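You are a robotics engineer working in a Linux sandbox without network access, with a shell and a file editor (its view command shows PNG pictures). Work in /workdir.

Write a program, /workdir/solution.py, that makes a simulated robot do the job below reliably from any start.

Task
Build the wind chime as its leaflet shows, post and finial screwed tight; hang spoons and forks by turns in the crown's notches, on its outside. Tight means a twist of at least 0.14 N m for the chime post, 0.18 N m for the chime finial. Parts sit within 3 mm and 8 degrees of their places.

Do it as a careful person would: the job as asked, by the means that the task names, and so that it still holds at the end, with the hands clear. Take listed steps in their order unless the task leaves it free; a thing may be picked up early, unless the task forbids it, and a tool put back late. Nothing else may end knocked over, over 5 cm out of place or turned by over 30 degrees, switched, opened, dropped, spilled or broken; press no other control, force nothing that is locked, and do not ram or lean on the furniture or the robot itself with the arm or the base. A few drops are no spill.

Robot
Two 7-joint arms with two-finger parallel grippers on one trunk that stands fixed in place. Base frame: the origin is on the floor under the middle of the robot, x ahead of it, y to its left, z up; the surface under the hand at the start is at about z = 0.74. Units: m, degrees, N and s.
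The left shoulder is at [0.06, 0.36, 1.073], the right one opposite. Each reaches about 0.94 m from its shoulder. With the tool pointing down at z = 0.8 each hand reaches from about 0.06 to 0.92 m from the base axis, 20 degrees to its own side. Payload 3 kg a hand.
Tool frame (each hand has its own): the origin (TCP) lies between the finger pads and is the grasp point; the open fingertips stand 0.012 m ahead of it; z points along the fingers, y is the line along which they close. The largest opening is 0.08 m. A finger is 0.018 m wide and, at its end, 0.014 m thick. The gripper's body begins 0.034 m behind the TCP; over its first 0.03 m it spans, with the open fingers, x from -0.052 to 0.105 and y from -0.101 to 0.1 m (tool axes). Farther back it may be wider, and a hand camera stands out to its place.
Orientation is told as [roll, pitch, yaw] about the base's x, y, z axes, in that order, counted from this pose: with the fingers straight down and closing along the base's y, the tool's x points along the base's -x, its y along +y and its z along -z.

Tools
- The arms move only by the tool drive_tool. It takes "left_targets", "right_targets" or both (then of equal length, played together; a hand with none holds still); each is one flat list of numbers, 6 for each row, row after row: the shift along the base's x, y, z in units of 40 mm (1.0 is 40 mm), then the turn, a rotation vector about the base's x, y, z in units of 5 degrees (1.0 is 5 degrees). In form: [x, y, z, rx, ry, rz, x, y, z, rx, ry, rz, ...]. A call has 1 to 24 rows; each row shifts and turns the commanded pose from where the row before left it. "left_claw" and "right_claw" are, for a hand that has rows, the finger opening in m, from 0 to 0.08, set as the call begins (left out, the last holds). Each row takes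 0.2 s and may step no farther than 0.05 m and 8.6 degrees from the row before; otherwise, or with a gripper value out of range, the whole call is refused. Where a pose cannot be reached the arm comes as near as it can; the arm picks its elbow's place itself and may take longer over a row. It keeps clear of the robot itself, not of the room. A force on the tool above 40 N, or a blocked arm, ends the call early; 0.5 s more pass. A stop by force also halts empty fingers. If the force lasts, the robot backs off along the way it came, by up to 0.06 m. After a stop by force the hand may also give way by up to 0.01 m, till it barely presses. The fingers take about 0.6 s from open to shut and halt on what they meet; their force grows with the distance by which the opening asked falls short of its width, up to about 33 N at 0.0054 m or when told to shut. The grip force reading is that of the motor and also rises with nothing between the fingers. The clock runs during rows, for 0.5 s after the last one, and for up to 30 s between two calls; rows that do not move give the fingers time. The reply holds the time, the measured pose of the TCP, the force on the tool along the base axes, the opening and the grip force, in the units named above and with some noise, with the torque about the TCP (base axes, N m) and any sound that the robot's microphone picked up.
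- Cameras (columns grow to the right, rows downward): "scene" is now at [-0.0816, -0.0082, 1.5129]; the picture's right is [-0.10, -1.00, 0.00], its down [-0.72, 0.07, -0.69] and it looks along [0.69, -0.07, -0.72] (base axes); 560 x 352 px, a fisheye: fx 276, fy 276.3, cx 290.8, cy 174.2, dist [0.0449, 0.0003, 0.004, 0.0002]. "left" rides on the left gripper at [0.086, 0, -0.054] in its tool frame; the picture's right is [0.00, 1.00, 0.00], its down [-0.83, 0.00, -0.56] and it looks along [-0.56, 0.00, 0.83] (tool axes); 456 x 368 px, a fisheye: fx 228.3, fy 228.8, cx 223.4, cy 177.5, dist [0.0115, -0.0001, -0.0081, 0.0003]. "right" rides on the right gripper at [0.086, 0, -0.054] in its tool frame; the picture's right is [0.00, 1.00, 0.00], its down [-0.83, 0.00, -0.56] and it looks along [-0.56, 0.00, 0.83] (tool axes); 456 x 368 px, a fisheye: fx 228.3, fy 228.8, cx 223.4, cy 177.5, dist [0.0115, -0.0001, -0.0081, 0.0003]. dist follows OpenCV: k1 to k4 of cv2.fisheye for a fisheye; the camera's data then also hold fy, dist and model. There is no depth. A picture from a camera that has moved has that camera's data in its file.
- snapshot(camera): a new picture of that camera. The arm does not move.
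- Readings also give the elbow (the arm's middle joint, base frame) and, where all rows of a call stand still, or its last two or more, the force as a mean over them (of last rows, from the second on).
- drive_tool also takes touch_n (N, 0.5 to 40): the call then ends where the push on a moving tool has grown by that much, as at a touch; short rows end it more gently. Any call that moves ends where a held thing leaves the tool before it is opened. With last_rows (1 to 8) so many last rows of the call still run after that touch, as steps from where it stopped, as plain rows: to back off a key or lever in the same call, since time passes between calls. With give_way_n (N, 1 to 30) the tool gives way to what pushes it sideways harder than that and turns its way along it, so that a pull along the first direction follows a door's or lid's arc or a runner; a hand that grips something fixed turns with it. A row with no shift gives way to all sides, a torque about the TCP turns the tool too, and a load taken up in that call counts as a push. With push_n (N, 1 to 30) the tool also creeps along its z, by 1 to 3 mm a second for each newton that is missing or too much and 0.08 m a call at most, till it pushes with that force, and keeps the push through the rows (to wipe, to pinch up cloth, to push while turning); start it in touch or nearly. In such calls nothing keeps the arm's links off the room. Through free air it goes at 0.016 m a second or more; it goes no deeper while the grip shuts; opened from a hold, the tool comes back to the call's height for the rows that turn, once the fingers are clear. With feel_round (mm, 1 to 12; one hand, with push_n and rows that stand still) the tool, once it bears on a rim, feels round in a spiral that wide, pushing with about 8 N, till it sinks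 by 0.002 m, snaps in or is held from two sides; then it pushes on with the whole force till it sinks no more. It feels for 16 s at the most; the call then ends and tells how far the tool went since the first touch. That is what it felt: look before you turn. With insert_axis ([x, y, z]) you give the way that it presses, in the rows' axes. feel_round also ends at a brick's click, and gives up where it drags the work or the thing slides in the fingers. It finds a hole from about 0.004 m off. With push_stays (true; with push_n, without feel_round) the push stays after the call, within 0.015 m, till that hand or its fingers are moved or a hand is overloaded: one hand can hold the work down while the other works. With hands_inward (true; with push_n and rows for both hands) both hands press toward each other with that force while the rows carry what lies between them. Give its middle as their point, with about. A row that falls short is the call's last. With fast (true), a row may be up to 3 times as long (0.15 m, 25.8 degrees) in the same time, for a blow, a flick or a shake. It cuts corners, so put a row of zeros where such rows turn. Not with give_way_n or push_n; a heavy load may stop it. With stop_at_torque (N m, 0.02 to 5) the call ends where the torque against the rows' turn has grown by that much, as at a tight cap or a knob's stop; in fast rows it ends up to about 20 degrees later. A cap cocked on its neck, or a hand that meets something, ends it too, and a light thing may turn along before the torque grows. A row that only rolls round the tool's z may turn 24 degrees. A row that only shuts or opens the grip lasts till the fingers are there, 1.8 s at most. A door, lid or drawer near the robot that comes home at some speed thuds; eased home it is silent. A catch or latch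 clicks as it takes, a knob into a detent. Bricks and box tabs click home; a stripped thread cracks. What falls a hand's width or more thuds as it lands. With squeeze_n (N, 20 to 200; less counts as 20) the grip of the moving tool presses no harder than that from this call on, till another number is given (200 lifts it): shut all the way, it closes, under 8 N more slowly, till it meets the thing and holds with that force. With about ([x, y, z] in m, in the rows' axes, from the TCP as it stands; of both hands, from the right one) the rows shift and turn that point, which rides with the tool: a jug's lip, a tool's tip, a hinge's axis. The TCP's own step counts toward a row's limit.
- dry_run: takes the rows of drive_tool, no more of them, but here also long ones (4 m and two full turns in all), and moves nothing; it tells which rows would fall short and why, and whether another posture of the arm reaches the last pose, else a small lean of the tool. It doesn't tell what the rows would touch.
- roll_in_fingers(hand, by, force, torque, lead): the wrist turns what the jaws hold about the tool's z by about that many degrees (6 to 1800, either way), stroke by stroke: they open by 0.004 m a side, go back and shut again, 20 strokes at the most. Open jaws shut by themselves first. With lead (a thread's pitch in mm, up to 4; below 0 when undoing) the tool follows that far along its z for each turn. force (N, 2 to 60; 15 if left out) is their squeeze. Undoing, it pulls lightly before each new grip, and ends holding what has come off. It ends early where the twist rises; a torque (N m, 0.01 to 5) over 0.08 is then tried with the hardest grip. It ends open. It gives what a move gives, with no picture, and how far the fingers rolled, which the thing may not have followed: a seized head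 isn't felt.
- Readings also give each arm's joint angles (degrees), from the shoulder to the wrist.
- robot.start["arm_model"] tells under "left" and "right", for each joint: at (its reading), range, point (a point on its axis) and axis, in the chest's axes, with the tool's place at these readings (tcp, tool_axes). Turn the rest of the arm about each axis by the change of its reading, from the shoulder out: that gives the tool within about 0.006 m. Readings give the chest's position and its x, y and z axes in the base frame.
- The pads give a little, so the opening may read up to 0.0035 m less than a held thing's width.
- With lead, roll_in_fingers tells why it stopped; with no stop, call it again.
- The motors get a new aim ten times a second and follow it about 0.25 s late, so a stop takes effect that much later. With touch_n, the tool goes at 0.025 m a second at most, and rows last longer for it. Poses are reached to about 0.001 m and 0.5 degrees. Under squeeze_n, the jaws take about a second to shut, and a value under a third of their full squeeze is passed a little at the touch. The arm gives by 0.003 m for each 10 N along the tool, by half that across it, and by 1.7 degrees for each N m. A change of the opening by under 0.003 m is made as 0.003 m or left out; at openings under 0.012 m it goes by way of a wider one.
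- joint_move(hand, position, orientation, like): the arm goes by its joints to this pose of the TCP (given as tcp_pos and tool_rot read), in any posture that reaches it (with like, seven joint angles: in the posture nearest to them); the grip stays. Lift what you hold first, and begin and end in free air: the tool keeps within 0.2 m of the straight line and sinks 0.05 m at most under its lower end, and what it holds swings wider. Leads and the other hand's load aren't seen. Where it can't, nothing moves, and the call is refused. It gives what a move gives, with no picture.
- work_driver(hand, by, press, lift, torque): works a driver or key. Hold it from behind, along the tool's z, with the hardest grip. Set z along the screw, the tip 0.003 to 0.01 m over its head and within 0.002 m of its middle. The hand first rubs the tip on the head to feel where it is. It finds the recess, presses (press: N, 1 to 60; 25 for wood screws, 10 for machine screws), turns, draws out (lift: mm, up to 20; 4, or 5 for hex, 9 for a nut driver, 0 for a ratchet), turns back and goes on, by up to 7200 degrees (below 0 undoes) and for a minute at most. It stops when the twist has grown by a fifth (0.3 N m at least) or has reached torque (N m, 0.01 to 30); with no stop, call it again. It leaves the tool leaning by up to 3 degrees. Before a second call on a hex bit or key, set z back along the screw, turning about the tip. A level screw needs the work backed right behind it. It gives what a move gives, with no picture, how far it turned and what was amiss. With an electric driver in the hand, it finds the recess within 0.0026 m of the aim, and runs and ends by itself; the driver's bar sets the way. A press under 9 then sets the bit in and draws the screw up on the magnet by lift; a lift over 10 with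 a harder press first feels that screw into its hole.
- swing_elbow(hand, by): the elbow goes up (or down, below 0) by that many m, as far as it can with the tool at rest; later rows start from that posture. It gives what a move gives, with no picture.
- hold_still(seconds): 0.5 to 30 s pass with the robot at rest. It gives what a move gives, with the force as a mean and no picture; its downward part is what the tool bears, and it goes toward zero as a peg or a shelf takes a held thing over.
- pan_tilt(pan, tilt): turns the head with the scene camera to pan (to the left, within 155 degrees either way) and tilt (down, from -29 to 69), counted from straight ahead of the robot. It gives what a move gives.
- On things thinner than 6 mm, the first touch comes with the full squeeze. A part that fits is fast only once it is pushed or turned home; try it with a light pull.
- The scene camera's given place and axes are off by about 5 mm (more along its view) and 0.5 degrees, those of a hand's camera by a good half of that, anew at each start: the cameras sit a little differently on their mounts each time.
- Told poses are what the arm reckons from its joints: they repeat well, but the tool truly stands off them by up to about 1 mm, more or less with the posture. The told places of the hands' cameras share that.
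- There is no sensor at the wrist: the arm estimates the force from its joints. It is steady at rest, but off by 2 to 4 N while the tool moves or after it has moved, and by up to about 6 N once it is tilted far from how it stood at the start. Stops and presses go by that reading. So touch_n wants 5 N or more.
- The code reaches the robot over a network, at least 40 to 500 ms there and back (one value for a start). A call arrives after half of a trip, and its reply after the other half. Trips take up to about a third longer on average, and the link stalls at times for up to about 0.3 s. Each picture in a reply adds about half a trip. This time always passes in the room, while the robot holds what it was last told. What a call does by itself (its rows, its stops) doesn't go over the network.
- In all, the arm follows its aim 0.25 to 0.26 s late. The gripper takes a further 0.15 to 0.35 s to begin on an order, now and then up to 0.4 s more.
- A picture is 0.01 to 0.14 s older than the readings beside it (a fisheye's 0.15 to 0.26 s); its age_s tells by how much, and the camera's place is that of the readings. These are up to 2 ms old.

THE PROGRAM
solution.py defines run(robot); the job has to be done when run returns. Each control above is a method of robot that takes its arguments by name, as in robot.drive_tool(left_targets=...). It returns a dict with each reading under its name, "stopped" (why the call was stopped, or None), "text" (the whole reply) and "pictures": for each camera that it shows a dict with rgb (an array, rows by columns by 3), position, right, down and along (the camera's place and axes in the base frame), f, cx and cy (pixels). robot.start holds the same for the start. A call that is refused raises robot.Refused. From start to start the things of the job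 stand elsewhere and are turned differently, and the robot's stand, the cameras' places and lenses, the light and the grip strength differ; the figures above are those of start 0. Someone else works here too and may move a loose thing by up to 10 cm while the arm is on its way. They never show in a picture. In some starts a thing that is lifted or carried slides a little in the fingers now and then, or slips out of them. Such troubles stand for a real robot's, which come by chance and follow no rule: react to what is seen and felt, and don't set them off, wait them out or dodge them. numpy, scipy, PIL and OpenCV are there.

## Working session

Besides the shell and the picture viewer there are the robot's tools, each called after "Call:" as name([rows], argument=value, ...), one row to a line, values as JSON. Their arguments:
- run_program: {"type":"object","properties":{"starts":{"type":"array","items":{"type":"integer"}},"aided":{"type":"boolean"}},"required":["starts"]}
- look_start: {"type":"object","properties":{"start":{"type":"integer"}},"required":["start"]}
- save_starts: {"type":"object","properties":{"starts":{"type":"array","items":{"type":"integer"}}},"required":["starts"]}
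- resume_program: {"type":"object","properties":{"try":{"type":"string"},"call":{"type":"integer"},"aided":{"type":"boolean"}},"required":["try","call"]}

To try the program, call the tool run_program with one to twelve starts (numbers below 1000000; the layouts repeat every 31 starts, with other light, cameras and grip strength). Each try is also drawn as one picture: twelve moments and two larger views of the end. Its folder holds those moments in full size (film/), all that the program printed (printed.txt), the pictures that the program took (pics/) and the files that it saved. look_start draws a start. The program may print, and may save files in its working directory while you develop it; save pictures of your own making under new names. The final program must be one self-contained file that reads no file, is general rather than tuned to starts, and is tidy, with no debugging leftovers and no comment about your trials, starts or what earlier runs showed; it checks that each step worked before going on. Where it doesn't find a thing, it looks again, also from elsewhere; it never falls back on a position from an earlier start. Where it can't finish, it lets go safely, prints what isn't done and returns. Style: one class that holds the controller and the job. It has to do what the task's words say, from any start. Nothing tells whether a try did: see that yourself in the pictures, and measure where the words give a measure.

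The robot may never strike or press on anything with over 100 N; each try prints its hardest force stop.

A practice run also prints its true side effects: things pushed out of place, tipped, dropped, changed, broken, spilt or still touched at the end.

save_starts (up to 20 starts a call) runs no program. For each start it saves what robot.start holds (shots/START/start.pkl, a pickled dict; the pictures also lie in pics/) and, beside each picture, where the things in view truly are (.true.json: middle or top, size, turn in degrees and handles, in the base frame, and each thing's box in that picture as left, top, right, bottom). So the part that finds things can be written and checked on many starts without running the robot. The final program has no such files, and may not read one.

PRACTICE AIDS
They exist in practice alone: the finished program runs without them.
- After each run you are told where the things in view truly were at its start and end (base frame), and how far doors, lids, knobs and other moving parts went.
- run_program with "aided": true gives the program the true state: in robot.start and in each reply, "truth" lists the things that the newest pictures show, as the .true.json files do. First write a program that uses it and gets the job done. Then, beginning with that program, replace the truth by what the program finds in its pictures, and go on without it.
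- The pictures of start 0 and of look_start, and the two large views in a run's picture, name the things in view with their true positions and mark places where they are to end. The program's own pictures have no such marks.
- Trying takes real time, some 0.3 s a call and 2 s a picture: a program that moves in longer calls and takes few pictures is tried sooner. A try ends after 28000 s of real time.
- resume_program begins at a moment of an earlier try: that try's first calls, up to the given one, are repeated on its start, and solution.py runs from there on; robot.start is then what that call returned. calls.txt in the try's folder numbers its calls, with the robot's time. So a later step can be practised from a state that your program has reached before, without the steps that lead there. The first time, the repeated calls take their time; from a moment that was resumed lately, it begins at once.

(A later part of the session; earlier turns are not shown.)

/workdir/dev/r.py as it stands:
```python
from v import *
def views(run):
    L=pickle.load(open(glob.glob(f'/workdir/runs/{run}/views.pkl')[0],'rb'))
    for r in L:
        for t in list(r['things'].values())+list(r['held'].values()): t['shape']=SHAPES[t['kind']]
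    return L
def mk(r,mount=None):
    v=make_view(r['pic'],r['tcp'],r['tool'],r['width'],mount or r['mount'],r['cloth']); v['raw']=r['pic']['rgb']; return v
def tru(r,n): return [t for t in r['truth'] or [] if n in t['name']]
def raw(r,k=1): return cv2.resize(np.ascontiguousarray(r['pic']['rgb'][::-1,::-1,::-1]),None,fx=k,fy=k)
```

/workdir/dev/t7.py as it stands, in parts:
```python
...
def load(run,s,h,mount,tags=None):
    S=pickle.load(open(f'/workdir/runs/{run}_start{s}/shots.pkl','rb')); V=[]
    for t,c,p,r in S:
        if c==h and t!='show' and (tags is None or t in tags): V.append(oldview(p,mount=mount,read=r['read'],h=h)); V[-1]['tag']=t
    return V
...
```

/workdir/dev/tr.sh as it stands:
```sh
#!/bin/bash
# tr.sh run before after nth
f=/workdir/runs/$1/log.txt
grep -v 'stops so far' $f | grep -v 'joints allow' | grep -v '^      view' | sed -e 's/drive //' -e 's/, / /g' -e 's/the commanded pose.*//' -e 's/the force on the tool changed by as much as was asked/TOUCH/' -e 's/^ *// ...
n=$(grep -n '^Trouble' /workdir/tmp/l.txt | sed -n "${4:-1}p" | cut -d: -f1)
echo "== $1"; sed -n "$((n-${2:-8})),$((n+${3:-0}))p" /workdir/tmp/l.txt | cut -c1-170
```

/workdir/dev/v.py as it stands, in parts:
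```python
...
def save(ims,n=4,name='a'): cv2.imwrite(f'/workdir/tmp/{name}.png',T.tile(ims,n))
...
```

```bash
cd /workdir && ls runs/027_start2 runs/027_start2/film | head -40; for s in 1 2 3 4 6 7 8 9 10 11 12 13; do echo "== $s"; grep -n '^Trouble' runs/027_start$s/log.txt | cut -c1-100; done
```

```text
runs/027_start2:
calls.txt
film
film.png
log.txt
pics
printed.txt
solution.py
state_0.pkl
state_136.pkl
state_200.pkl
state_244.pkl
state_297.pkl
state_335.pkl
state_36.pkl
state_381.pkl
state_395.pkl
state_427.pkl
state_497.pkl
state_579.pkl
state_61.pkl
state_68.pkl
views.pkl

runs/027_start2/film:
00_0s.png
01_38s.png
02_64s.png
03_99s.png
04_146s.png
05_184s.png
06_321s.png
07_401s.png
08_553s.png
09_757s.png
10_840s.png
11_943s.png
== 1
378:Trouble: the disc is not on its seat
520:Trouble: the disc could not be grasped
669:Trouble: the disc could not be grasped
698:Trouble: there is no room to set down the crown
== 2
154:Trouble: the finial slipped out of the fingers
691:Trouble: the bead 2 slipped out of the fingers
839:Trouble: the bead 2 is not to be found
960:Trouble: the bead 2 could not be grasped
1032:Trouble: the bead 2 could not be grasped
== 3
1088:Trouble: the fork 3 slipped out of the fingers
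== 4
951:Trouble: the finial does not go on
== 6
275:Trouble: the post has fallen off
323:Trouble: the post is not to be found
369:Trouble: the post is not to be found
413:Trouble: the post is not to be found
== 7
1164:Trouble: the fork 4 slipped out of the fingers
== 8
822:Trouble: the finial slipped out of the fingers
832:Trouble: the left arm fell short
837:Trouble: the left arm fell short
842:Trouble: the left arm fell short
== 9
199:Trouble: the right hand met something
== 10
468:Trouble: the tube is not on its seat
602:Trouble: the tube could not be grasped
756:Trouble: the tube could not be grasped
892:Trouble: the tube could not be grasped
== 11
148:Trouble: the finial slipped out of the fingers
1254:Trouble: the crown is not where it was
1292:Trouble: the fork 4 slipped out of the fingers
== 12
112:Trouble: the right hand met something
124:Trouble: the right hand met something
296:Trouble: the finial slipped out of the fingers
386:Trouble: the finial slipped out of the fingers
1928:Trouble: the left arm fell short
1935:Trouble: the left arm fell short
1942:Trouble: the left arm fell short
1949:Trouble: the left arm fell short
== 13
909:Trouble: the left arm fell short
```

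```bash
cd /workdir && for s in 1 2 3 4 6 7 8 9 10 11 12 13; do echo "== $s"; grep -h '>>' runs/027_start$s/log.txt | sed -e 's/^ *>> [0-9]* //' | sed -e 's/[0-9.-]\+/N/g' | cut -c1-140 | sort | uniq -c | sort -rn | grep -v 'joints allow' ; done | grep -v '== ' | sed -e 's/^ *[0-9]* //' | sort | uniq -c | sort -rn | head -50
```

```text
     11 strokes: N
     11 fingers rolled: N
     10 stopped in row N (left hand): the force on the tool changed by as much as was asked; the commanded pose now lies on the row's line, as far a
      5 stopped: it turns too hard, or the strokes slip, at about N N m
      4 stopped in row N (left hand): the torque grew by the amount asked; the commanded pose is now the measured one
      4 stopped in row N (left hand): the held thing left the tool; the commanded pose is now the measured one
      4 heard: thud
      2 stopped in row N (right hand): the held thing left the tool; the commanded pose is now the measured one
      2 left hand out of reach, approached as far as the arm can: row N (row N: joint N, N at its end (N is at the shoulder); short by N m and N deg
      1 the right forearm leant on something, up to N N
      1 stops so far: N, the hardest at N N
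      1 stops so far: N
      1 stopped: the jaws are shut, and hold nothing
      1 stopped in row N (right hand): the force on the tool passed its limit at N N (the readings are from after the stop); the commanded pose is n
      1 stopped in row N (right hand): the force on the tool changed by as much as was asked; the commanded pose now lies on the row's line, as far 
      1 stopped in row N (right hand): the arm was blocked; the commanded pose is now the measured one
      1 left hand out of reach, approached as far as the arm can: row N (row N: the arm is stretched; short by N m and N degrees)
      1 heard: thud, thud, thud, thud
      1 heard: thud, thud
      1 hardest press of base, trunk or arm so far: N N
```

```bash
cd /workdir && dev/tr.sh 027_start2 9 3 1; dev/tr.sh 027_start2 12 3 2; dev/tr.sh 027_start3 9 3 1; dev/tr.sh 027_start7 9 3 1; dev/tr.sh 027_start8 8 3 1; dev/tr.sh 027_start11 8 3 1; dev/tr.sh 027_start11 12 3 3; dev/tr.sh 027_start12 8 2 3; dev/tr.sh 027_start12 8 2 4
```

```text
== 027_start2
.55 l t87 [0.6712 0.1278 0.7623] [0.1 -0.1 37.9] F [-1.1 -1.5 0.9] Tz 0.05 w 0.042 0.0 q 7 46 14 100 -18 36 70
.56 l t88 [0.6712 0.1265 0.7612] [0.1 -0.1 37.9] F [-1.1 -0.9 1.1] Tz 0.12 w 0.042 0.1 q 7 46 14 100 -18 36 70
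.57 l t90 [0.6712 0.1279 0.7622] [0.1 -0.1 37.9] F [-1.1 -1.2 0.7] Tz 0.08 w 0.042 0.0 q 7 46 14 100 -18 36 70
.58 l t92 [0.6713 0.1278 0.7623] [0.1 -0.1 37.9] F [-0.7 -1.3 0.9] Tz 0.1 w 0.0252 23.7 q 7 46 14 100 -18 36 70
.59 l t94 [0.6709 0.1271 0.792] [0.1 -0.1 38.0] F [-1.2 -0.8 -1.9] Tz -0.03 w 0.0252 23.2 q 7 42 15 102 -17 38 69
#59 put_down [0.644 -0.012 0.74]
.60 l t95 [0.6706 0.1274 0.8067] [0.1 -0.1 37.9] F [-0.7 -0.5 -1.2] Tz 0.06 w 0.0252 22.6 q 6 41 16 102 -16 39 69
.61 l t97 [0.6578 0.236 0.8069] [-0.2 0.1 23.3] F [-1.0 -0.4 0.4] Tz 0.16 w 0.0 18.2 q -7 36 19 113 -19 35 47
>> 61 stopped in row 3 (left hand): the held thing left the tool; 
Trouble: the finial slipped out of the fingers
#61 recover
#61 park left
.62 l t99 [0.6581 0.236 1.0501] [-0.1 0.1 23.3] F [-0.8 -1.1 -0.2] Tz -0.1 w 0.0 18.5 q -11 13 24 106 -6 62 39
== 027_start2
close bead 2 [0.7683 0.3144 0.7503] [0. 0. 1.] 0.52
.389 l t653 [0.768 0.3147 0.7634] [-0.1 0.3 56.4] F [-0.9 -0.8 0.9] Tz 0.01 w 0.0401 0.1 q 5 53 -1 85 2 42 59
.390 l t654 [0.7682 0.3146 0.7643] [-0.1 0.3 56.4] F [-1.0 -0.6 0.4] Tz -0.05 w 0.0401 0.1 q 5 53 -1 85 2 43 59
.391 l t656 [0.7679 0.3137 0.7645] [-0.1 0.3 56.4] F [-1.1 -0.5 0.8] Tz -0.05 w 0.023 23.3 q 5 53 -1 85 2 43 59
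.392 l t658 [0.7687 0.3138 0.7942] [-0.1 0.3 56.4] F [-1.2 -1.3 -1.4] Tz -0.13 w 0.023 23.1 q 5 49 -2 86 2 45 59
#392 check_held left
held [-0.92  0.   14.2 ] [-1.51  0.1  14.52] [ 0.005 -0.    -1.   ] [-0.001 -0.001 -1.   ] 0.62
#393 sight_tip -32.76 0.255 0.059
.394 l t660 [0.7681 0.3144 1.0321] [-0.1 0.2 56.4] F [-0.2 -0.2 0.2] Tz 0.08 w 0.023 22.8 q 6 31 -3 80 2 69 59
.395 l t662 [0.7076 0.1379 1.0323] [0.3 -0.2 0.6] F [-0.2 0.2 -0.3] Tz -0.07 w 0.0 18.0 q 12 26 9 88 -5 66 22
>> 395 heard: thud
>> 395 stopped in row 9 (left hand): the held thing left the tool; 
Trouble: the bead 2 slipped out of the fingers
#395 recover
#395 park left
.396 l t663 [0.7076 0.1379 1.0649] [0.2 -0.2 0.8] F [-0.8 -0.9 0.9] Tz 0.12 w 0.0 17.5 q 12 25 9 85 -4 70 22
== 027_start3
.642 r t1194 [0.685 -0.5147 0.8975] [0.0 -0.3 -27.8] F [1.2 -0.9 1.8] Tz 0.1 w 0.0298 0.1 q -15 28 2 106 -1 46 15
.643 r t1197 [0.6851 -0.5147 0.8975] [0.0 -0.3 -27.8] F [1.3 -0.9 1.9] Tz 0.09 w 0.0139 33.6 q -15 28 2 106 -1 46 15
.644 r t1198 [0.685 -0.5145 0.9135] [0.0 -0.3 -27.8] F [1.6 -0.2 -0.9] Tz -0.02 w 0.0139 33.8 q -15 27 2 106 -1 47 15
.645 r t1200 [0.6694 -0.5061 0.9139] [0.0 -0.3 -27.8] F [2.4 -0.9 0.3] Tz 0.04 w 0.0139 32.8 q -15 24 2 110 -1 46 15
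.646 r t1202 [0.6689 -0.5061 0.9537] [0.0 -0.3 -27.8] F [1.5 -0.6 -1.8] Tz -0.2 w 0.0139 32.5 q -15 20 2 109 -1 50 15
.647 r t1203 [0.6695 -0.5059 1.0226] [0.0 -0.3 -27.8] F [1.5 0.7 -1.4] Tz 0.03 w 0.0139 33.4 q -15 16 2 105 -1 59 15
.648 r t1204 [0.6333 -0.4191 1.0221] [-0.2 -0.4 10.0] F [0.2 -1.2 -0.4] Tz -0.01 w 0.0 24.9 q -13 8 7 117 -1 56 -15
>> 648 heard: thud
>> 648 stopped in row 6 (right hand): the held thing left the tool; 
Trouble: the fork 3 slipped out of the fingers
#648 recover
#648 park left
#648 park right
== 027_start7
.700 r t1439 [0.7647 -0.4175 0.8964] [0.2 -0.2 7.1] F [-0.5 -0.4 0.7] Tz 0.1 w 0.0298 0.1 q -3 39 -2 88 2 53 -13
.701 r t1441 [0.7647 -0.4174 0.8967] [0.2 0.1 7.1] F [0.2 -1.0 1.0] Tz -0.08 w 0.014 19.7 q -3 39 -2 88 2 54 -13
.702 r t1443 [0.7642 -0.4172 0.9124] [0.2 0.1 7.1] F [1.5 -1.8 2.2] Tz -0.08 w 0.014 19.9 q -3 38 -2 88 2 55 -13
.703 r t1445 [0.7471 -0.4195 0.9125] [0.2 0.1 7.1] F [-0.6 -2.8 -0.2] Tz -0.04 w 0.014 19.9 q -3 34 -2 93 2 53 -13
.704 r t1447 [0.7472 -0.4192 0.9526] [0.2 0.1 7.1] F [1.2 -1.9 0.2] Tz -0.02 w 0.014 19.8 q -3 32 -2 92 2 57 -13
.705 r t1448 [0.7461 -0.4198 1.0378] [0.2 0.1 7.1] F [-1.1 -1.1 0.2] Tz -0.08 w 0.014 20.1 q -3 27 -2 86 1 67 -13
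.706 r t1450 [0.7432 -0.3819 1.0375] [0.1 0.1 25.4] F [-1.7 -3.2 2.4] Tz -0.04 w 0.0 15.9 q -3 26 1 88 0 67 -27
>> 706 heard: thud
>> 706 stopped in row 3 (right hand): the held thing left the tool; 
Trouble: the fork 4 slipped out of the fingers
#706 recover
#706 park left
#706 park right
== 027_start8
.477 l t779 [0.6959 0.2706 0.7649] [0.3 46.2 163.7] F [-2.8 1.2 -1.5] Tz 0.03 w 0.0249 32.3 q -39 58 42 106 -157 15 -65
.478 l t781 [0.6956 0.2708 0.7947] [0.4 46.2 163.7] F [-1.9 2.3 -1.1] Tz -0.16 w 0.0249 32.0 q -39 53 42 107 -154 13 -65
#478 check_held left
held [ 4.19  0.   10.01] [3.83 0.17 9.83] [-0.692 -0.    -0.722] [-0.688  0.    -0.726] 0.34
#479 sight_tip -78.28 0.255 0.012
.480 l t783 [0.6954 0.2708 0.9985] [-0.3 46.2 162.9] F [-2.5 1.9 1.1] Tz -0.15 w 0.0 25.2 q -16 21 15 110 -124 -12 -73
>> 480 heard: thud
>> 480 stopped in row 6 (left hand): the held thing left the tool; 
Trouble: the finial slipped out of the fingers
#480 recover
.481 l t785 [0.6952 0.2709 0.9987] [-0.3 46.2 162.9] F [-1.7 0.3 0.3] Tz -0.04 w 0.0399 0.1 q -16 21 15 110 -124 -12 -73
.482 l t788 [0.6614 0.28 1.0327] [-0.3 46.2 162.9] F [-2.7 1.8 1.9] Tz 0.01 w 0.0399 0.1 q -16 12 13 115 -124 -15 -71
== 027_start11
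.52 l t84 [0.5981 -0.0864 0.7533] [-0.2 0.0 -68.8] F [1.3 -0.2 2.1] Tz -0.08 w 0.042 0.1 q 55 55 -19 87 23 43 -42
.53 l t85 [0.5981 -0.0864 0.7533] [-0.2 0.0 -68.8] F [1.4 0.0 1.9] Tz -0.08 w 0.042 0.1 q 55 55 -19 87 23 43 -42
.54 l t86 [0.5976 -0.0861 0.7545] [-0.2 0.0 -68.8] F [1.4 0.0 0.8] Tz -0.14 w 0.042 0.1 q 55 54 -19 87 23 43 -42
.55 l t88 [0.5975 -0.0861 0.7545] [-0.2 0.0 -68.8] F [1.3 -0.1 0.8] Tz -0.13 w 0.0253 20.7 q 55 54 -19 87 23 43 -42
.56 l t90 [0.5969 -0.0863 0.7841] [-0.2 0.0 -68.8] F [1.9 -0.7 0.7] Tz -0.18 w 0.0253 21.1 q 56 51 -19 88 22 44 -41
#56 put_down [0.664 -0.072 0.74]
.57 l t91 [0.5972 -0.0853 0.9013] [0.0 0.2 -68.8] F [1.0 -0.4 1.4] Tz -0.22 w 0.0 16.7 q 59 39 -24 90 18 54 -39
>> 57 stopped in row 4 (left hand): the held thing left the tool; 
Trouble: the finial slipped out of the fingers
#57 recover
#57 park left
.58 l t93 [0.5968 -0.0845 1.051] [-0.1 0.1 -68.8] F [-0.1 -0.6 2.0] Tz -0.15 w 0.0 16.5 q 58 30 -24 82 13 71 -36
== 027_start11
.779 r t1427 [0.4801 -0.2002 1.0409] [0.3 0.1 0.2] F [-0.5 -0.2 -0.4] Tz -0.17 w 0.0139 21.3 q 7 -15 13 140 4 55 17
.780 r t1429 [0.6403 -0.3597 1.0392] [-0.2 25.1 -0.1] F [1.1 0.9 -2.6] Tz -0.08 w 0.0139 21.1 q -2 23 3 88 -1 93 1
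.782 r t1431 [0.4801 -0.4196 1.0394] [0.1 0.0 0.2] F [1.5 1.1 -2.4] Tz 0.03 w 0.0139 21.0 q -7 -19 -1 144 0 55 -8
.783 r t1432 [0.4795 -0.4203 1.0001] [0.1 0.1 -0.3] F [1.0 0.5 -1.5] Tz -0.08 w 0.0139 20.5 q -7 -16 -1 147 0 49 -8
cand foot [ 0.653 -0.079  0.74 ] 0.61 0.52 [0. 0. 1.]
cand foot [0.845 0.425 0.74 ] 0.35 0.18 [0. 0. 1.]
cand foot [0.905 0.548 0.74 ] 0.33 0.13 [0. 0. 1.]
cand foot [0.713 0.464 0.74 ] 0.3 0.46 [0. 0. 1.]
cand foot [ 0.482 -0.541  0.74 ] 0.22 0.13 [0. 0. 1.]
#784 find_on_post right crown
.785 r t1434 [0.4796 -0.4206 1.1039] [0.1 -0.2 -0.3] F [0.8 0.7 -2.0] Tz -0.02 w 0.0801 0.0 q -9 -23 1 138 0 65 -8
>> 785 heard: thud thud
Trouble: the fork 4 slipped out of the fingers
#785 recover
#785 park left
#785 park right
== 027_start12
.92 l t147 [0.6078 0.1265 0.7616] [-0.1 0.0 -145.3] F [-0.5 -0.5 1.6] Tz -0.14 w 0.0248 41.0 q 22 38 1 115 -1 27 -122
>> 92 hardest press of base trunk or arm so far: 32 N
.93 l t149 [0.6078 0.1265 0.7918] [-0.1 0.0 -145.3] F [-0.3 -0.2 -0.7] Tz -0.17 w 0.0248 41.4 q 22 34 1 116 -1 30 -121
>> 93 hardest press of base trunk or arm so far: 32 N
#93 put_down [0.6 0.044 0.74]
.94 l t150 [0.6071 0.1263 0.8456] [0.1 0.2 -145.3] F [1.3 -1.4 0.9] Tz -0.2 w 0.0 32.4 q 22 27 2 118 -1 35 -121
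>> 94 hardest press of base trunk or arm so far: 32 N
>> 94 stopped in row 3 (left hand): the held thing left the tool; 
Trouble: the finial slipped out of the fingers
#94 recover
#94 park left
== 027_start12
.120 l t192 [0.5411 0.087 0.7538] [0.3 -0.1 18.1] F [-1.1 -1.1 0.3] Tz -0.07 w 0.0249 41.0 q 48 36 -16 123 23 24 32
>> 120 hardest press of base trunk or arm so far: 32 N
.121 l t194 [0.5414 0.087 0.7837] [0.3 -0.1 18.1] F [-1.6 -0.4 -0.9] Tz -0.17 w 0.0249 41.0 q 49 32 -18 124 21 27 33
>> 121 hardest press of base trunk or arm so far: 32 N
#121 put_down [0.6 0.044 0.74]
.122 l t196 [0.5411 0.0868 0.8235] [-0.1 0.0 18.0] F [-1.0 -0.8 0.2] Tz -0.06 w 0.0148 0.1 q 51 26 -20 126 18 30 35
>> 122 hardest press of base trunk or arm so far: 32 N
>> 122 stopped in row 2 (left hand): the held thing left the tool; 
Trouble: the finial slipped out of the fingers
#122 recover
#122 park left
```

```bash
cd /workdir/dev && cat > t24.py <<'E'
from r import *
for s in sys.argv[1:]:
    L=views('027_start'+s)
    print('==',s)
    last=None
    for i,r in enumerate(L):
        for h,t in r['held'].items():
            if h!=r['hand']: continue
            k=t['kind']
            c=[x for x in (r['truth'] or []) if k in x['name']]
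            if not c: continue
            key='middle' if 'middle' in c[0] else 'top'
            x=min(c,key=lambda x:np.linalg.norm(np.array(x[key])-r['tcp']))
            loc=(np.array(x[key])-r['tcp'])@r['tool']*1000
            if np.linalg.norm(loc)>130: continue
            if last is None or last[0]!=t['name']: print('\n  ',t['name'],loc.round(1),end=' '); 
            else:
                d=loc-last[1]
                print(d.round(1) if np.abs(d).max()>1.3 else '.',end=' ')
            last=(t['name'],loc)
    print()
E
python t24.py 2 3 4 7 8 11 12 13 2>&1 | cut -c1-150; python - <<'E'
import pickle
L=pickle.load(open('/workdir/runs/027_start2/views.pkl','rb'))
print(L[30]['truth'][:3])
E
```

```text
== 2
Traceback (most recent call last):
  File "/workdir/dev/t24.py", line 13, in <module>
    x=min(c,key=lambda x:np.linalg.norm(np.array(x[key])-r['tcp']))
  File "/workdir/dev/t24.py", line 13, in <lambda>
    x=min(c,key=lambda x:np.linalg.norm(np.array(x[key])-r['tcp']))
                                                 ~^^^^^
KeyError: 'top'
[{'name': 'chime foot', 'centre': [0.774, -0.035, 0.757], 'size': [0.136, 0.136, 0.034], 'yaw': 63.0, 'tilt': 0, 'foot_top_z': [0.74, 0.774]}, {'name': 'clapper disc', 'centre': [0.711, 0.278, 0.756], 'size': [0.084, 0.084, 0.016], 'yaw': -107.0, 'tilt': 0, 'foot_top_z': [0.748, 0.764]}, {'name': 'copper tube', 'centre': [0.825, 0.315, 0.783], 'size': [0.016, 0.016, 0.07], 'yaw': -90.0, 'tilt': 0, 'foot_top_z': [0.748, 0.818]}]
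```

```bash
cd /workdir && cat runs/027_start2/printed.txt | tail -20; head -c 1500 runs/027_start2/calls.txt; ls runs
```

```text
Trouble: the finial slipped out of the fingers
Trouble: the bead 2 slipped out of the fingers
Trouble: the bead 2 is not to be found
Trouble: the bead 2 could not be grasped
Trouble: the bead 2 could not be grasped
Not done: put on the bead 2, put on the dome, screw on the finial, find the notches, hang spoon 1, hang spoon 2, hang spoon 3, hang spoon 4, hang fork 1, hang fork 2, hang fork 3, hang fork 4, take the hand clear

END cpu 13
1 1.0 s drive_tool
2 2.0 s drive_tool
3 4.1 s drive_tool
4 5.1 s drive_tool
5 6.5 s drive_tool
6 7.7 s drive_tool
7 7.8 s snapshot
8 10.0 s drive_tool
9 11.0 s drive_tool
10 11.1 s snapshot
11 12.1 s drive_tool
12 13.9 s drive_tool
13 14.0 s snapshot
14 17.9 s drive_tool
15 17.9 s snapshot
16 22.4 s drive_tool
17 22.5 s snapshot
18 25.4 s drive_tool
19 28.6 s drive_tool
20 31.0 s drive_tool
21 32.2 s drive_tool
22 32.3 s snapshot
23 33.3 s drive_tool
24 35.5 s drive_tool
25 35.8 s snapshot
26 37.6 s drive_tool
27 38.8 s drive_tool
28 38.9 s snapshot
29 40.4 s drive_tool
30 43.0 s drive_tool
31 43.1 s snapshot
32 47.5 s drive_tool
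33 47.6 s snapshot
34 48.8 s drive_tool
35 51.8 s drive_tool
36 53.3 s joint_move
37 58.5 s drive_tool
38 60.7 s drive_tool
39 60.8 s snapshot
40 64.3 s drive_tool
41 64.4 s snapshot
42 67.8 s drive_tool
43 67.9 s snapshot
44 70.4 s drive_tool
45 73.4 s drive_tool
46 75.8 s joint_move
47 79.0 s drive_tool
48 81.0 s drive_tool
49 81.1 s snapshot
50 82.4 s drive_tool
51 82.5 s snapshot
52 84.8 s drive_tool
53 84.9 s snapshot
54 85.9 s drive_tool
55 86.9 s drive_tool
56 87.9 s drive_tool
57 89.7 s drive_tool
58 92.4 s drive_tool
59 94.0 s drive_tool
60 95.1 s drive_tool
61 96.6 s drive_tool
62 98.8 s drive_tool
63 101.4 s drive_tool
64 103.8 s drive_tool
65 105.0 s drive_tool
66 105.1 s snapshot
67 106.7 s drive_tool
68 106.8 s snapshot
69 112.2 s drive_tool
70 114.2 s drive_tool
71 114.3 s snapshot
72 117.7 s drive_tool
73 117.8 s snapshot
74 121.3 s d003_start1
004_start0
005_start0
006_start0
007_start0
008_start0
009_start0
010_start0
011_start0
012_start0
013_start0
014_start0
014_start1
014_start10
014_start11
014_start2
014_start3
014_start4
014_start5
014_start6
014_start7
014_start8
014_start9
015_start11
015_start7
016_start0
016_start7
017_start0
017_start7
018_start0
018_start3
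018_start5
018_start7
019_start0
019_start3
019_start4
019_start5
019_start7
020_start3
021_start0
022_start0
023_start0
024_start5
025_start5
026_start5
027_start1
027_start10
027_start11
027_start12
027_start13
027_start2
027_start3
027_start4
027_start6
027_start7
027_start8
027_start9
```

```bash
cd /workdir/dev && sed -i "s/key='middle' if 'middle' in c\[0\] else 'top'/key='centre'/" t24.py && python t24.py 2 3 4 7 8 11 12 13 2>&1 | tr '\n' ';' | sed -e 's/  */ /g' -e 's/==/\n==/g' | cut -c1-1100
```

```text
== 2;; post [39.8 0.5 90.7] . . . ; disc [ 0.5 0.9 13.3] . . . ; tube [-0. 0.5 34.7] . . . . . . . . . . ; bead 1 [-0.2 0.5 6.8] . . . ; crown [ 2.2 0.1 10.3] . . . ; bead 2 [-1.2 0.4 6.2] ;
== 3;; post [25.8 0.8 95.5] . . . ; disc [-0.2 1.4 13.2] . . . ; tube [-0.8 0.6 34.8] . . . ; bead 1 [0.4 0.4 5.5] . . . ; crown [ 1.6 1. 10.2] [ 0.5 -0.4 6.1] . . ; bead 2 [ 0.8 -0.4 5.5] [-0.5 1.3 1.2] . . ; dome [ 1.2 0.3 16.3] . . . ; spoon 1 [-6.8 0.6 65.4] . . ; spoon 2 [-4.5 -2.1 67.7] . . ; spoon 3 [-5.2 -1.7 65.5] . . ; spoon 4 [-4.8 -0.2 66. ] . . ; fork 1 [-6.9 0.4 67.7] . . ; fork 2 [-7.5 -0.9 67.1] . . ;
== 4;; post [39.6 0.1 90.6] . . . ; disc [-2.1 0.6 11.6] . . . ; tube [-0.4 0.8 34.7] . . . ; bead 1 [-2.3 0.2 6.3] . . . ; crown [1.1 0.2 9.3] . . [-0.3 -1.4 -1. ] ; bead 2 [0.4 0.7 4.4] . . . ; dome [-0.2 0.8 15.4] . . . ; finial [-0.3 0.5 -2.6] . . . . . ; spoon 1 [-5.4 0.4 65.5] . . ; spoon 2 [-5.5 0.4 67. ] . . ; spoon 3 [-4. -0. 66.9] . . ; spoon 4 [-5.2 -0.6 66.7] . . ; fork 1 [ 4.6 -0.2 66.7] . . ; fork 2 [-0.3 0.7 67.1] . . ; fork 3 [-0.3 -0.1 67.1] . . ; fork 4 [-0.7 0.6 66.8] . . ;
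== 7;; post [13.2 0.6 97. ] . . [-0.2 1.4 0. ] ; disc [-0.4 0.4 12.7] . . . ; tube [-0.8 0.1 34.5] . . . ; bead 1 [0.5 0.5 5.2] [0.4 0.2 2.9] . . ; crown [ 0.4 0.6 10.2] . . . ; bead 2 [-3.5 0.1 6.1] . . . ; dome [-0.2 0.2 16. ] . . . ; finial [ 0.3 0.6 -2.3] . . ; spoon 1 [-3.5 1.6 66.5] . . ; spoon 2 [-5.9 0.4 65.6] . . ; spoon 3 [-5.4 0.4 66. ] . . ; spoon 4 [-3.1 1.7 66.5] . . ; fork 1 [-4.7 1.8 66.6] [-0.1 -0.6 1.6] . ; fork 2 [-5. 0.1 66.5] . . ; fork 3 [-5.9 0.5 66.1] . . ;
== 8;; post [15.5 0.6 97.9] . . . ; disc [-0.3 0.4 13.2] . . . . . . . ; tube [-0.1 0.7 34.2] . . . ; bead 1 [0.7 0.6 6.4] . [0. 0.9 1.5] . ; crown [0.1 1.2 9.9] . . . ; bead 2 [-1.1 0.8 7. ] . . . ; dome [-2.2 0.3 17.5] [ 1.4 0.6 -0.2] . . ; finial [-6.8 -0.5 -1.8] ;
== 11;; post [13.5 -0.4 97.6] [1.3 0.6 0.5] . . ; disc [-1.7 -0.5 15.3] . . . ; tube [-0.1 -0.6 35.5] . . . ; bead 1 [-0.1 0.1 5. ] . . . ; crown [ 1.6 -0.1 10.8] . . . ; bead 2 [1.2 0.2 4.6] . . . ; dome [ 1.1 0.1 17.6] . . . ; spoon 1 [-3. 0.1 65.9] . . ; spoon 2 [-3.1 -0.4 65.9] . . ; spoon 3 [-4. 0.4 66.6] . . ; spoon 4 [-5. -0.3 66. ] . . ; fork 1 [-5.1 -0.7 66.5] . . ; fork 2 [-2.9 -0.6 66.4] . . ; fork 3 [-4.4 -0.2 66.8] . . ; fork 4 [-3.5 1. 67.5] . . . . . . ;
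== 12;; post [14.2 1. 98.4] . . . ; disc [ 0.8 0.3 14.8] . . . ; tube [-0.4 0.2 34.6] . . . ; bead 1 [-0.1 0. 6.4] . . . ; crown [ 1. 0.9 10.4] . . . ; bead 2 [-1. -0. 13.] . . . ; dome [-1.6 0.2 17.3] . . . ;
== 13;; post [12.7 -0.3 98.9] . . . ; disc [-0.2 -0.1 13. ] . . . ; tube [-0.8 0.4 35.9] . . . ; bead 1 [-0.6 -0.1 6.5] . . . ; crown [ 0.8 0. 10.7] . . . ; bead 2 [-1.2 -0.7 7.6] . . . ; dome [-0.7 -0.3 17. ] . . . ; spoon 1 [-4.6 -1.1 66.2] . . ; spoon 2 [-5.3 0.1 65.2] . . ; spoon 3 [-5.6 -0.7 66.5] . . ; spoon 4 [-5.3 -1.2 66.7] . . ; fork 1 [-4.7 -0.6 66.5] . . ; fork 2 [-5.6 -0.3 66.5] . . ; fork 3 [-5.6 -1.2 66.9] . . ; fork 4 [-5.5 -1.1 67.8] . . ;
```

View /workdir/runs/027_start7/film.png

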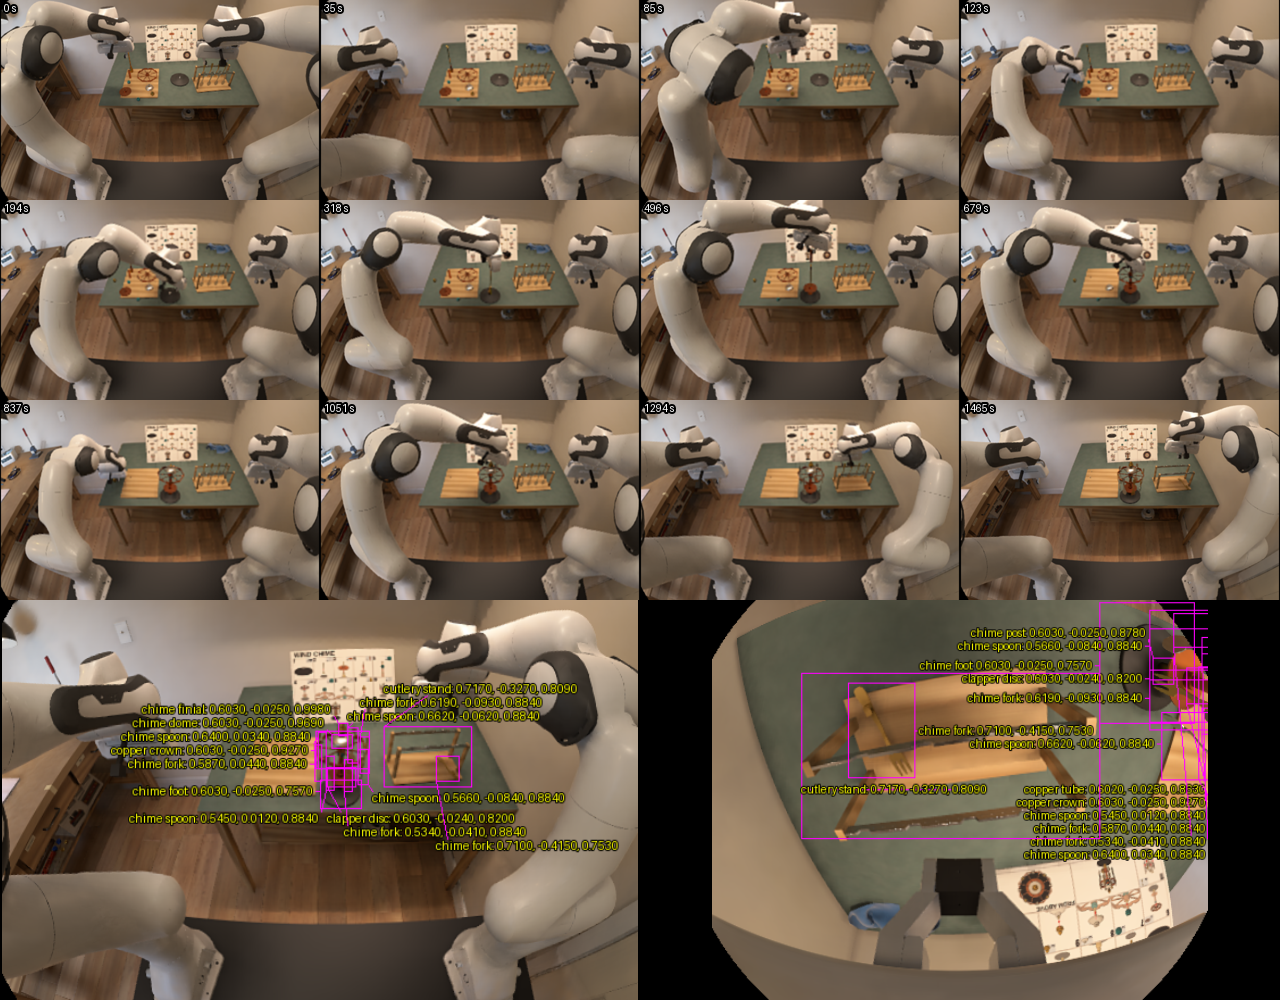

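```bash
cd /workdir && grep -h '  seat ' runs/027_start*/log.txt | sed -e 's/  */ /g' | awk '{printf "%s; ", $0} END {print ""}' | cut -c1-5200; dev/tr.sh 027_start1 14 0 1; dev/tr.sh 027_start10 14 0 1
```

```text
 seat disc [-1.6 0.7 3.4] [0.69, 0.24, 0.21];  seat disc [-1. 1.3 0.9] [0.74, 0.18, 0.21];  seat tube [ 0.6 0.4 154.6] [0.22, 0.28, 0.27];  seat disc [-1.1 1.3 0.3] [0.73, 0.2, 0.18];  seat tube [ 0.3 0.4 -0.3] [0.7, 0.2, 0.27];  seat bead 1 [ 0.5 -0.1 -0.6] [0.6, 0.15, 0.28];  seat crown [ 0.2 -0.1 -0.7] [0.67, 0.59, 0.39, 0.37, 0.42, 0.23, 0.23, 0.23, 0.2, 0.22, 0.25, 0.24, 0.23, 0.23, 0.22];  seat bead 2 [ 0.2 0.1 -0.7] [0.64, 0.17, 0.27];  seat dome [-1.1 0.7 1.1] [0.59, 0.2, 0.28];  seat crown [ 0.6 -1.1 -0.4] [0.55, 0.37, 0.31, 0.31, 0.34, 0.26, 0.24, 0.25, 0.25, 0.27, 0.21, 0.22, 0.21, 0.23, 0.23];  seat disc [-1. 1.1 0.7] [0.7, 0.16, 0.15];  seat tube [-0.2 -0.8 -0.2] [0.67, 0.15, 0.14];  seat bead 1 [ 0.5 -0.6 -0.2] [0.58, 0.16, 0.21];  seat crown [-0.3 0.4 -0.5] [0.38, 0.53, 0.61, 0.4, 0.38, 0.21, 0.23, 0.22, 0.23, 0.21, 0.25, 0.24, 0.22, 0.22, 0.22];  seat bead 2 [-0.1 -0.5 -0.5] [0.58, 0.2, 0.22];  seat dome [-0.6 0.9 0.6] [0.54, 0.15, 0.17];  seat disc [-1.1 0.5 0.5] [0.75, 0.2, 0.19];  seat tube [ 0.2 -0.1 0.3] [0.75, 0.22, 0.36];  seat bead 1 [ 0.5 -0.1 -1.2] [0.65, 0.21, 0.23];  seat crown [ 0.1 1.2 -1.1] [0.4, 0.38, 0.43, 0.7, 0.5, 0.25, 0.28, 0.27, 0.28, 0.26, 0.23, 0.26, 0.28, 0.28, 0.25];  seat bead 2 [-0.1 0.2 0.1] [0.61, 0.18, 0.27];  seat dome [-0.8 1. 0.3] [0.62, 0.23, 0.21];  seat crown [ 1.3 -0.7 -0.8] [0.37, 0.37, 0.63, 0.57, 0.36, 0.3, 0.27, 0.28, 0.29, 0.29, 0.31, 0.3, 0.27, 0.28, 0.28];  seat disc [-2.7 -1.9 1.5] [0.71, 0.2, 0.25];  seat tube [0.7 0.1 2.6] [0.69, 0.21, 0.24];  seat bead 1 [ 0.3 -0.7 1.3] [0.57, 0.22, 0.23];  seat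 crown [0.1 0.3 2.9] [0.35, 0.42, 0.62, 0.43, 0.38, 0.26, 0.27, 0.28, 0.27, 0.25, 0.3, 0.3, 0.29, 0.29, 0.28];  seat disc [-1.9 0.5 1.6] [0.73, 0.21, 0.24];  seat tube [1.3 1.3 0.2] [0.75, 0.15, 0.17];  seat bead 1 [ 0.8 0.1 -0.4] [0.6, 0.14, 0.2];  seat crown [ 0.5 -0.5 -0.2] [0.65, 0.43, 0.39, 0.4, 0.47, 0.24, 0.26, 0.26, 0.23, 0.24, 0.31, 0.26, 0.26, 0.25, 0.28];  seat bead 2 [ 0.1 0.1 -0.3] [0.63, 0.15, 0.19];  seat dome [-0.5 0.8 1.2] [0.57, 0.17, 0.22];  seat crown [-0.8 -0.9 0.9] [0.6, 0.36, 0.35, 0.36, 0.47, 0.29, 0.27, 0.27, 0.31, 0.29, 0.26, 0.29, 0.31, 0.28, 0.28];  seat disc [-1.5 1.5 0.9] [0.69, 0.27, 0.28];  seat tube [ 0.1 0.2 -0.7] [0.66, 0.34, 0.36];  seat bead 1 [ 0.4 -0.3 -1.7] [0.55, 0.29, 0.34];  seat crown [ 0.1 -0.7 -0.1] [0.39, 0.54, 0.61, 0.39, 0.39, 0.29, 0.28, 0.28, 0.28, 0.29, 0.26, 0.27, 0.27, 0.27, 0.3];  seat bead 2 [ 0.1 -0. -0.9] [0.62, 0.28, 0.36];  seat dome [-0.7 0.9 1.1] [0.63, 0.34, 0.3];  seat crown [ 0.6 0.1 -0.2] [0.34, 0.55, 0.44, 0.33, 0.34, 0.24, 0.26, 0.27, 0.27, 0.28, 0.3, 0.28, 0.29, 0.27, 0.26];  seat disc [-1.3 1.5 0.9] [0.74, 0.19, 0.22];  seat tube [-0.1 0. -0.9] [0.72, 0.16, 0.18];  seat bead 1 [ 0.4 -0.2 -1.2] [0.59, 0.14, 0.3];  seat crown [ 0.2 0.2 -0.8] [0.39, 0.53, 0.66, 0.4, 0.37, 0.25, 0.28, 0.27, 0.25, 0.27, 0.28, 0.26, 0.29, 0.29, 0.29];  seat bead 2 [-0.2 -0.4 -0.8] [0.62, 0.15, 0.39];  seat dome [-1.4 0.1 0.8] [0.57, 0.23, 0.28];  seat crown [-0.3 -0. 0.5] [0.34, 0.59, 0.58, 0.32, 0.33, 0.3, 0.29, 0.27, 0.28, 0.31, 0.27, 0.25, 0.27, 0.28, 0.24];  seat disc [-1.7 1.3 2.7] [0.68, 0.16, 0.17];  seat tube [ 0.5 -0.2 1.3] [0.66, 0.16, 0.22];  seat bead 1 [ 0.3 -1. 0.4] [0.53, 0.14, 0.17];  seat crown [ 0.1 -0.1 1.3] [0.4, 0.57, 0.5, 0.35, 0.33, 0.22, 0.22, 0.22, 0.21, 0.2, 0.2, 0.22, 0.21, 0.21, 0.21];  seat bead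 2 [0.3 0.1 1.2] [0.58, 0.2, 0.17];  seat dome [-1.3 -0.2 2.8] [0.5, 0.19, 0.21]; 
== 027_start1
.202 l t401 [0.6034 -0.0328 0.9966] [-0.2 -0.5 -35.8] F [-0.8 -0.2 -0.2] Tz -0.04 w 0.0229 36.7 q 42 25 -8 95 4 59 -2
peck 0.007 0 0 [ -0.4  -0.4 -17.5] [-0.8 -0.2 -0.2] False
.203 l t404 [0.6034 -0.0332 0.9661] [-0.2 -0.5 -35.8] F [-0.3 -0.6 -0.7] Tz 0.0 w 0.0229 37.2 q 42 27 -7 97 4 56 -2
#203 lower_aslant disc 0.837 -110.7
.204 l t409 [0.6037 -0.0265 0.9647] [0.2 -44.0 -92.0] F [-1.1 -1.4 -1.0] Tz 0.03 w 0.0218 37.2 q 7 24 25 112 53 37 -105
.205 l t412 [0.6068 -0.0257 0.963] [0.5 -58.0 -111.0] F [-1.4 -1.1 -0.4] Tz 0.26 w 0.0218 37.0 q -1 33 28 102 53 59 -121
.206 l t417 [0.6064 -0.0254 0.852] [0.5 -57.9 -110.9] F [0.6 1.2 0.3] Tz 0.14 w 0.0218 37.0 q 1 45 27 99 53 52 -128
.207 l t420 [0.6059 -0.0268 0.8523] [0.0 -58.0 -110.5] F [-0.5 -2.3 -0.2] Tz 0.16 w 0.04 0.0 q 1 45 27 99 52 53 -128
.208 l t421 [0.6311 0.039 0.8822] [0.0 -58.0 -110.5] F [-0.5 -3.0 -0.7] Tz 0.02 w 0.04 0.1 q -3 41 24 99 51 60 -128
#208 find_lost
#208 find_on_post left disc
.209 l t423 [0.6307 0.0393 1.0139] [0.0 -58.0 -110.5] F [-1.0 -1.9 -1.2] Tz 0.09 w 0.0799 0.0 q -6 28 26 100 50 68 -119
.210 l t426 [0.5638 -0.0029 1.0142] [-0.2 0.0 -35.9] F [0.1 0.3 -0.5] Tz -0.25 w 0.0799 0.0 q 27 16 9 107 -3 58 2
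seat disc [-1.6  0.7  3.4] [0.69 0.24 0.21]
Trouble: the disc is not on its seat
== 027_start10
.257 r t568 [0.4797 -0.1999 1.0498] [0.0 0.0 0.0] F [-0.3 -1.1 -2.3] Tz -0.03 w 0.0213 0.0 q 0 -16 20 139 7 57 16
.258 r t570 [0.4801 -0.2009 0.9999] [0.0 0.0 -0.1] F [0.0 -0.2 -2.2] Tz 0.07 w 0.0213 0.0 q -1 -12 21 143 6 49 16
.260 r t572 [0.48 -0.2002 1.0405] [0.0 -0.1 -0.1] F [-1.0 -0.5 -1.8] Tz -0.05 w 0.0213 0.0 q 0 -16 20 140 7 55 16
.261 r t574 [0.6404 -0.3605 1.0392] [0.0 25.2 0.2] F [-1.0 -1.0 -0.6] Tz -0.04 w 0.0213 0.0 q -8 24 10 88 -4 94 2
.263 r t577 [0.4794 -0.4194 1.0391] [-0.1 -0.3 0.0] F [-0.1 -0.8 -1.3] Tz -0.16 w 0.0213 0.1 q -14 -20 6 144 2 55 -10
.264 r t578 [0.4803 -0.4197 1.0004] [-0.1 0.1 0.0] F [-0.6 -1.9 -0.8] Tz 0.04 w 0.0213 0.0 q -14 -16 6 147 2 49 -10
cand tube [0.779 0.404 0.74 ] 0.39 0.41 [0. 0. 1.]
cand tube [0.779 0.053 0.748] 0.38 0.39 [0. 0. 1.]
cand tube [ 0.869 -0.028  0.748] 0.35 0.35 [0. 0. 1.]
cand tube [0.806 0.449 0.74 ] 0.33 0.44 [0. 0. 1.]
cand tube [ 0.815 -0.019  0.748] 0.32 0.51 [0. 0. 1.]
#265 park right
.266 r t581 [0.4804 -0.4201 1.0503] [0.4 0.1 0.0] F [-0.4 -0.1 -2.0] Tz 0.0 w 0.0213 0.0 q -14 -20 5 143 2 57 -10
.267 r t582 [0.4203 -0.4504 1.0497] [-0.1 0.2 0.1] F [-1.2 -0.3 -0.8] Tz 0.01 w 0.0213 0.1 q -17 -30 3 152 2 59 -16
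Trouble: the tube is not on its seat
```

```bash
cd /workdir && grep -v 'stops so far' runs/027_start10/log.txt | sed -e 's/drive //' -e 's/, / /g' -e 's/the commanded pose.*//' -e 's/^ *//' | awk '/stack_part tube/{f=1} f{print; if(/seat tube/) exit}' | grep -v '^view' | tail -28 | cut -c1-150; cd dev; python - <<'E'
from r import *
L=views('027_start10')
i=[k for k,r in enumerate(L) if 'find_on_post' in r['stage'] and 'tube' in r['stage']][0]
r=L[i]; print(i,[ (t['name'],t['centre'],t['tilt']) for t in r['truth'] if 'chime' in t['name'] or 'tube' in t['name'] or 'disc' in t['name']])
L1=views('027_start1')
j=[k for k,r in enumerate(L1) if 'find_on_post' in r['stage']][0]
print(j,[ (t['name'],t['centre'],t['tilt']) for t in L1[j]['truth'] if 'chime' in t['name'] or 'tube' in t['name'] or 'disc' in t['name']], L1[j]['things']['foot']['place'])
save([raw(L[i]),raw(L[i+1]),raw(L1[j])],3)
E
```

```text
.221 l t496 [0.6442 -0.1148 1.0671] [0.2 -8.9 -39.1] F [-1.3 -2.4 -1.3] Tz 0.04 w 0.0145 45.0 q 28 34 16 74 -10 64 5
.222 l t498 [0.6441 -0.1148 1.0672] [0.2 -8.9 -39.1] F [-1.2 -2.4 -1.2] Tz 0.04 w 0.0145 44.9 q 28 34 16 74 -10 64 5
.223 l t501 [0.6434 -0.1153 1.058] [0.3 -9.1 -39.1] F [0.0 -2.7 -1.9] Tz 0.12 w 0.0145 45.1 q 28 34 16 75 -10 63 5
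peck -0.003 0 0 [-0.1 -0.4 -6. ] [0.0 -2.7 -1.9] False
#223 peck [0.6453 -0.1163 0.9953] (-39.13,8.794) 0.007 0.017 0.0005
.224 l t502 [0.6442 -0.1151 1.0569] [-0.3 -8.9 -39.0] F [-0.4 -1.9 -0.6] Tz 0.12 w 0.0145 45.1 q 28 34 16 75 -10 63 5
.225 l t505 [0.6441 -0.1147 1.0531] [-0.3 -8.9 -39.0] F [-1.2 -1.6 -0.7] Tz 0.06 w 0.0145 45.2 q 28 35 16 75 -10 63 5
>> 225 stopped in row 10 (left hand): the force on the tool changed by as much as was asked; 
peck 0.007 0 0 [ -0.1   0.2 -10.9] [-1.2 -1.6 -0.7] True
.226 l t506 [0.6443 -0.1148 1.0573] [-0.4 -8.9 -39.0] F [-1.3 -1.5 -1.6] Tz -0.12 w 0.0145 45.2 q 28 34 16 75 -10 63 5
.227 l t507 [0.6431 -0.1154 1.0567] [0.5 -9.2 -39.1] F [0.1 -0.9 -1.2] Tz -0.06 w 0.0145 44.9 q 28 34 16 75 -11 62 5
.228 l t509 [0.6429 -0.1156 1.0566] [0.5 -9.2 -39.1] F [0.3 -0.2 -0.6] Tz -0.05 w 0.0145 44.9 q 28 34 16 75 -11 63 5
.229 l t510 [0.6427 -0.1146 1.0569] [0.3 -9.0 -39.2] F [-0.6 -1.2 -1.1] Tz -0.06 w 0.0145 45.1 q 28 34 16 75 -10 63 5
.230 l t511 [0.6428 -0.1146 1.0568] [0.3 -8.9 -39.2] F [-0.7 -1.5 -1.5] Tz -0.06 w 0.0145 44.9 q 28 34 16 75 -10 63 5
.231 l t515 [0.6433 -0.1149 1.0475] [0.2 -8.8 -39.2] F [-0.7 -0.9 -2.3] Tz 0.15 w 0.0145 45.5 q 28 35 16 76 -10 62 5
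peck 0.007 -1 0 [ -0.7   0.1 -16.5] [-0.7 -0.9 -2.3] False
.232 l t520 [0.6442 -0.1151 0.9679] [0.2 -8.9 -39.1] F [4.2 -3.6 1.5] Tz 0.15 w 0.0145 45.2 q 28 38 15 81 -12 53 6
#232 lower_aslant tube 0.853 -114.1
.233 l t526 [0.6443 -0.1134 0.9648] [0.0 -47.8 -99.2] F [5.1 -1.0 -5.2] Tz 0.2 w 0.0145 44.6 q -13 56 59 93 1 35 -76
.234 l t528 [0.6447 -0.1139 0.9642] [0.0 -58.0 -113.9] F [-0.4 -0.7 -2.1] Tz 0.42 w 0.0143 44.9 q -14 67 65 82 2 52 -90
.235 l t531 [0.6449 -0.1139 0.9148] [0.1 -58.1 -114.5] F [-0.2 -2.0 -3.1] Tz 0.54 w 0.0143 44.8 q -12 71 63 81 1 50 -93
.236 l t534 [0.6449 -0.1128 0.9148] [0.1 -58.2 -114.5] F [-1.5 0.2 -3.4] Tz 0.47 w 0.0403 0.0 q -13 71 63 81 1 50 -94
.237 l t536 [0.674 -0.0483 0.9447] [0.3 -58.1 -114.6] F [-1.1 -0.6 -2.0] Tz 0.36 w 0.0403 0.1 q -19 68 64 81 2 57 -95
#237 find_lost
#237 find_on_post left tube
.238 l t537 [0.6736 -0.0485 1.016] [0.3 -58.1 -114.6] F [0.1 1.3 -2.2] Tz 0.26 w 0.0801 0.0 q -20 63 67 80 4 61 -91
.239 l t541 [0.6065 -0.0853 1.0151] [0.0 0.2 -38.9] F [-0.8 -2.3 -2.2] Tz -0.04 w 0.0801 0.1 q 20 33 26 82 -15 68 8
seat tube [  0.6   0.4 154.6] [0.22 0.28 0.27]
54 [('chime foot', [0.642, -0.121, 0.757], 0), ('clapper disc', [0.642, -0.121, 0.82], 0), ('copper tube', [0.642, -0.121, 0.863], 0), ('chime bead', [0.768, 0.165, 0.758], 0), ('chime bead', [0.738, 0.245, 0.75], 0), ('chime dome', [0.72, 0.015, 0.761], 0), ('chime spoon', [0.748, -0.343, 0.831], 0), ('chime fork', [0.806, -0.405, 0.831], 0), ('chime spoon', [0.723, -0.391, 0.831], 0), ('chime fork', [0.781, -0.453, 0.831], 0), ('chime spoon', [0.698, -0.439, 0.831], 0), ('chime fork', [0.756, -0.501, 0.831], 0), ('chime spoon', [0.673, -0.487, 0.831], 0), ('chime fork', [0.731, -0.549, 0.831], 0), ('chime post', [0.642, -0.121, 0.878], 0)]
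50 [('chime foot', [0.604, -0.033, 0.757], 0), ('clapper disc', [0.604, -0.033, 0.82], 0), ('copper tube', [0.775, 0.265, 0.783], 0), ('chime bead', [0.601, 0.356, 0.75], 0), ('chime bead', [0.558, 0.167, 0.75], 0), ('chime dome', [0.67, 0.115, 0.761], 0), ('chime spoon', [0.66, -0.266, 0.831], 0), ('chime fork', [0.743, -0.285, 0.831], 0), ('chime spoon', [0.666, -0.319, 0.831], 0), ('chime fork', [0.748, -0.339, 0.831], 0), ('chime spoon', [0.671, -0.373, 0.831], 0), ('chime fork', [0.754, -0.392, 0.831], 0), ('chime spoon', [0.677, -0.427, 0.831], 0), ('chime fork', [0.76, -0.446, 0.831], 0), ('chime post', [0.604, -0.033, 0.878], 0)] [ 0.6038 -0.0325  0.7389]
```

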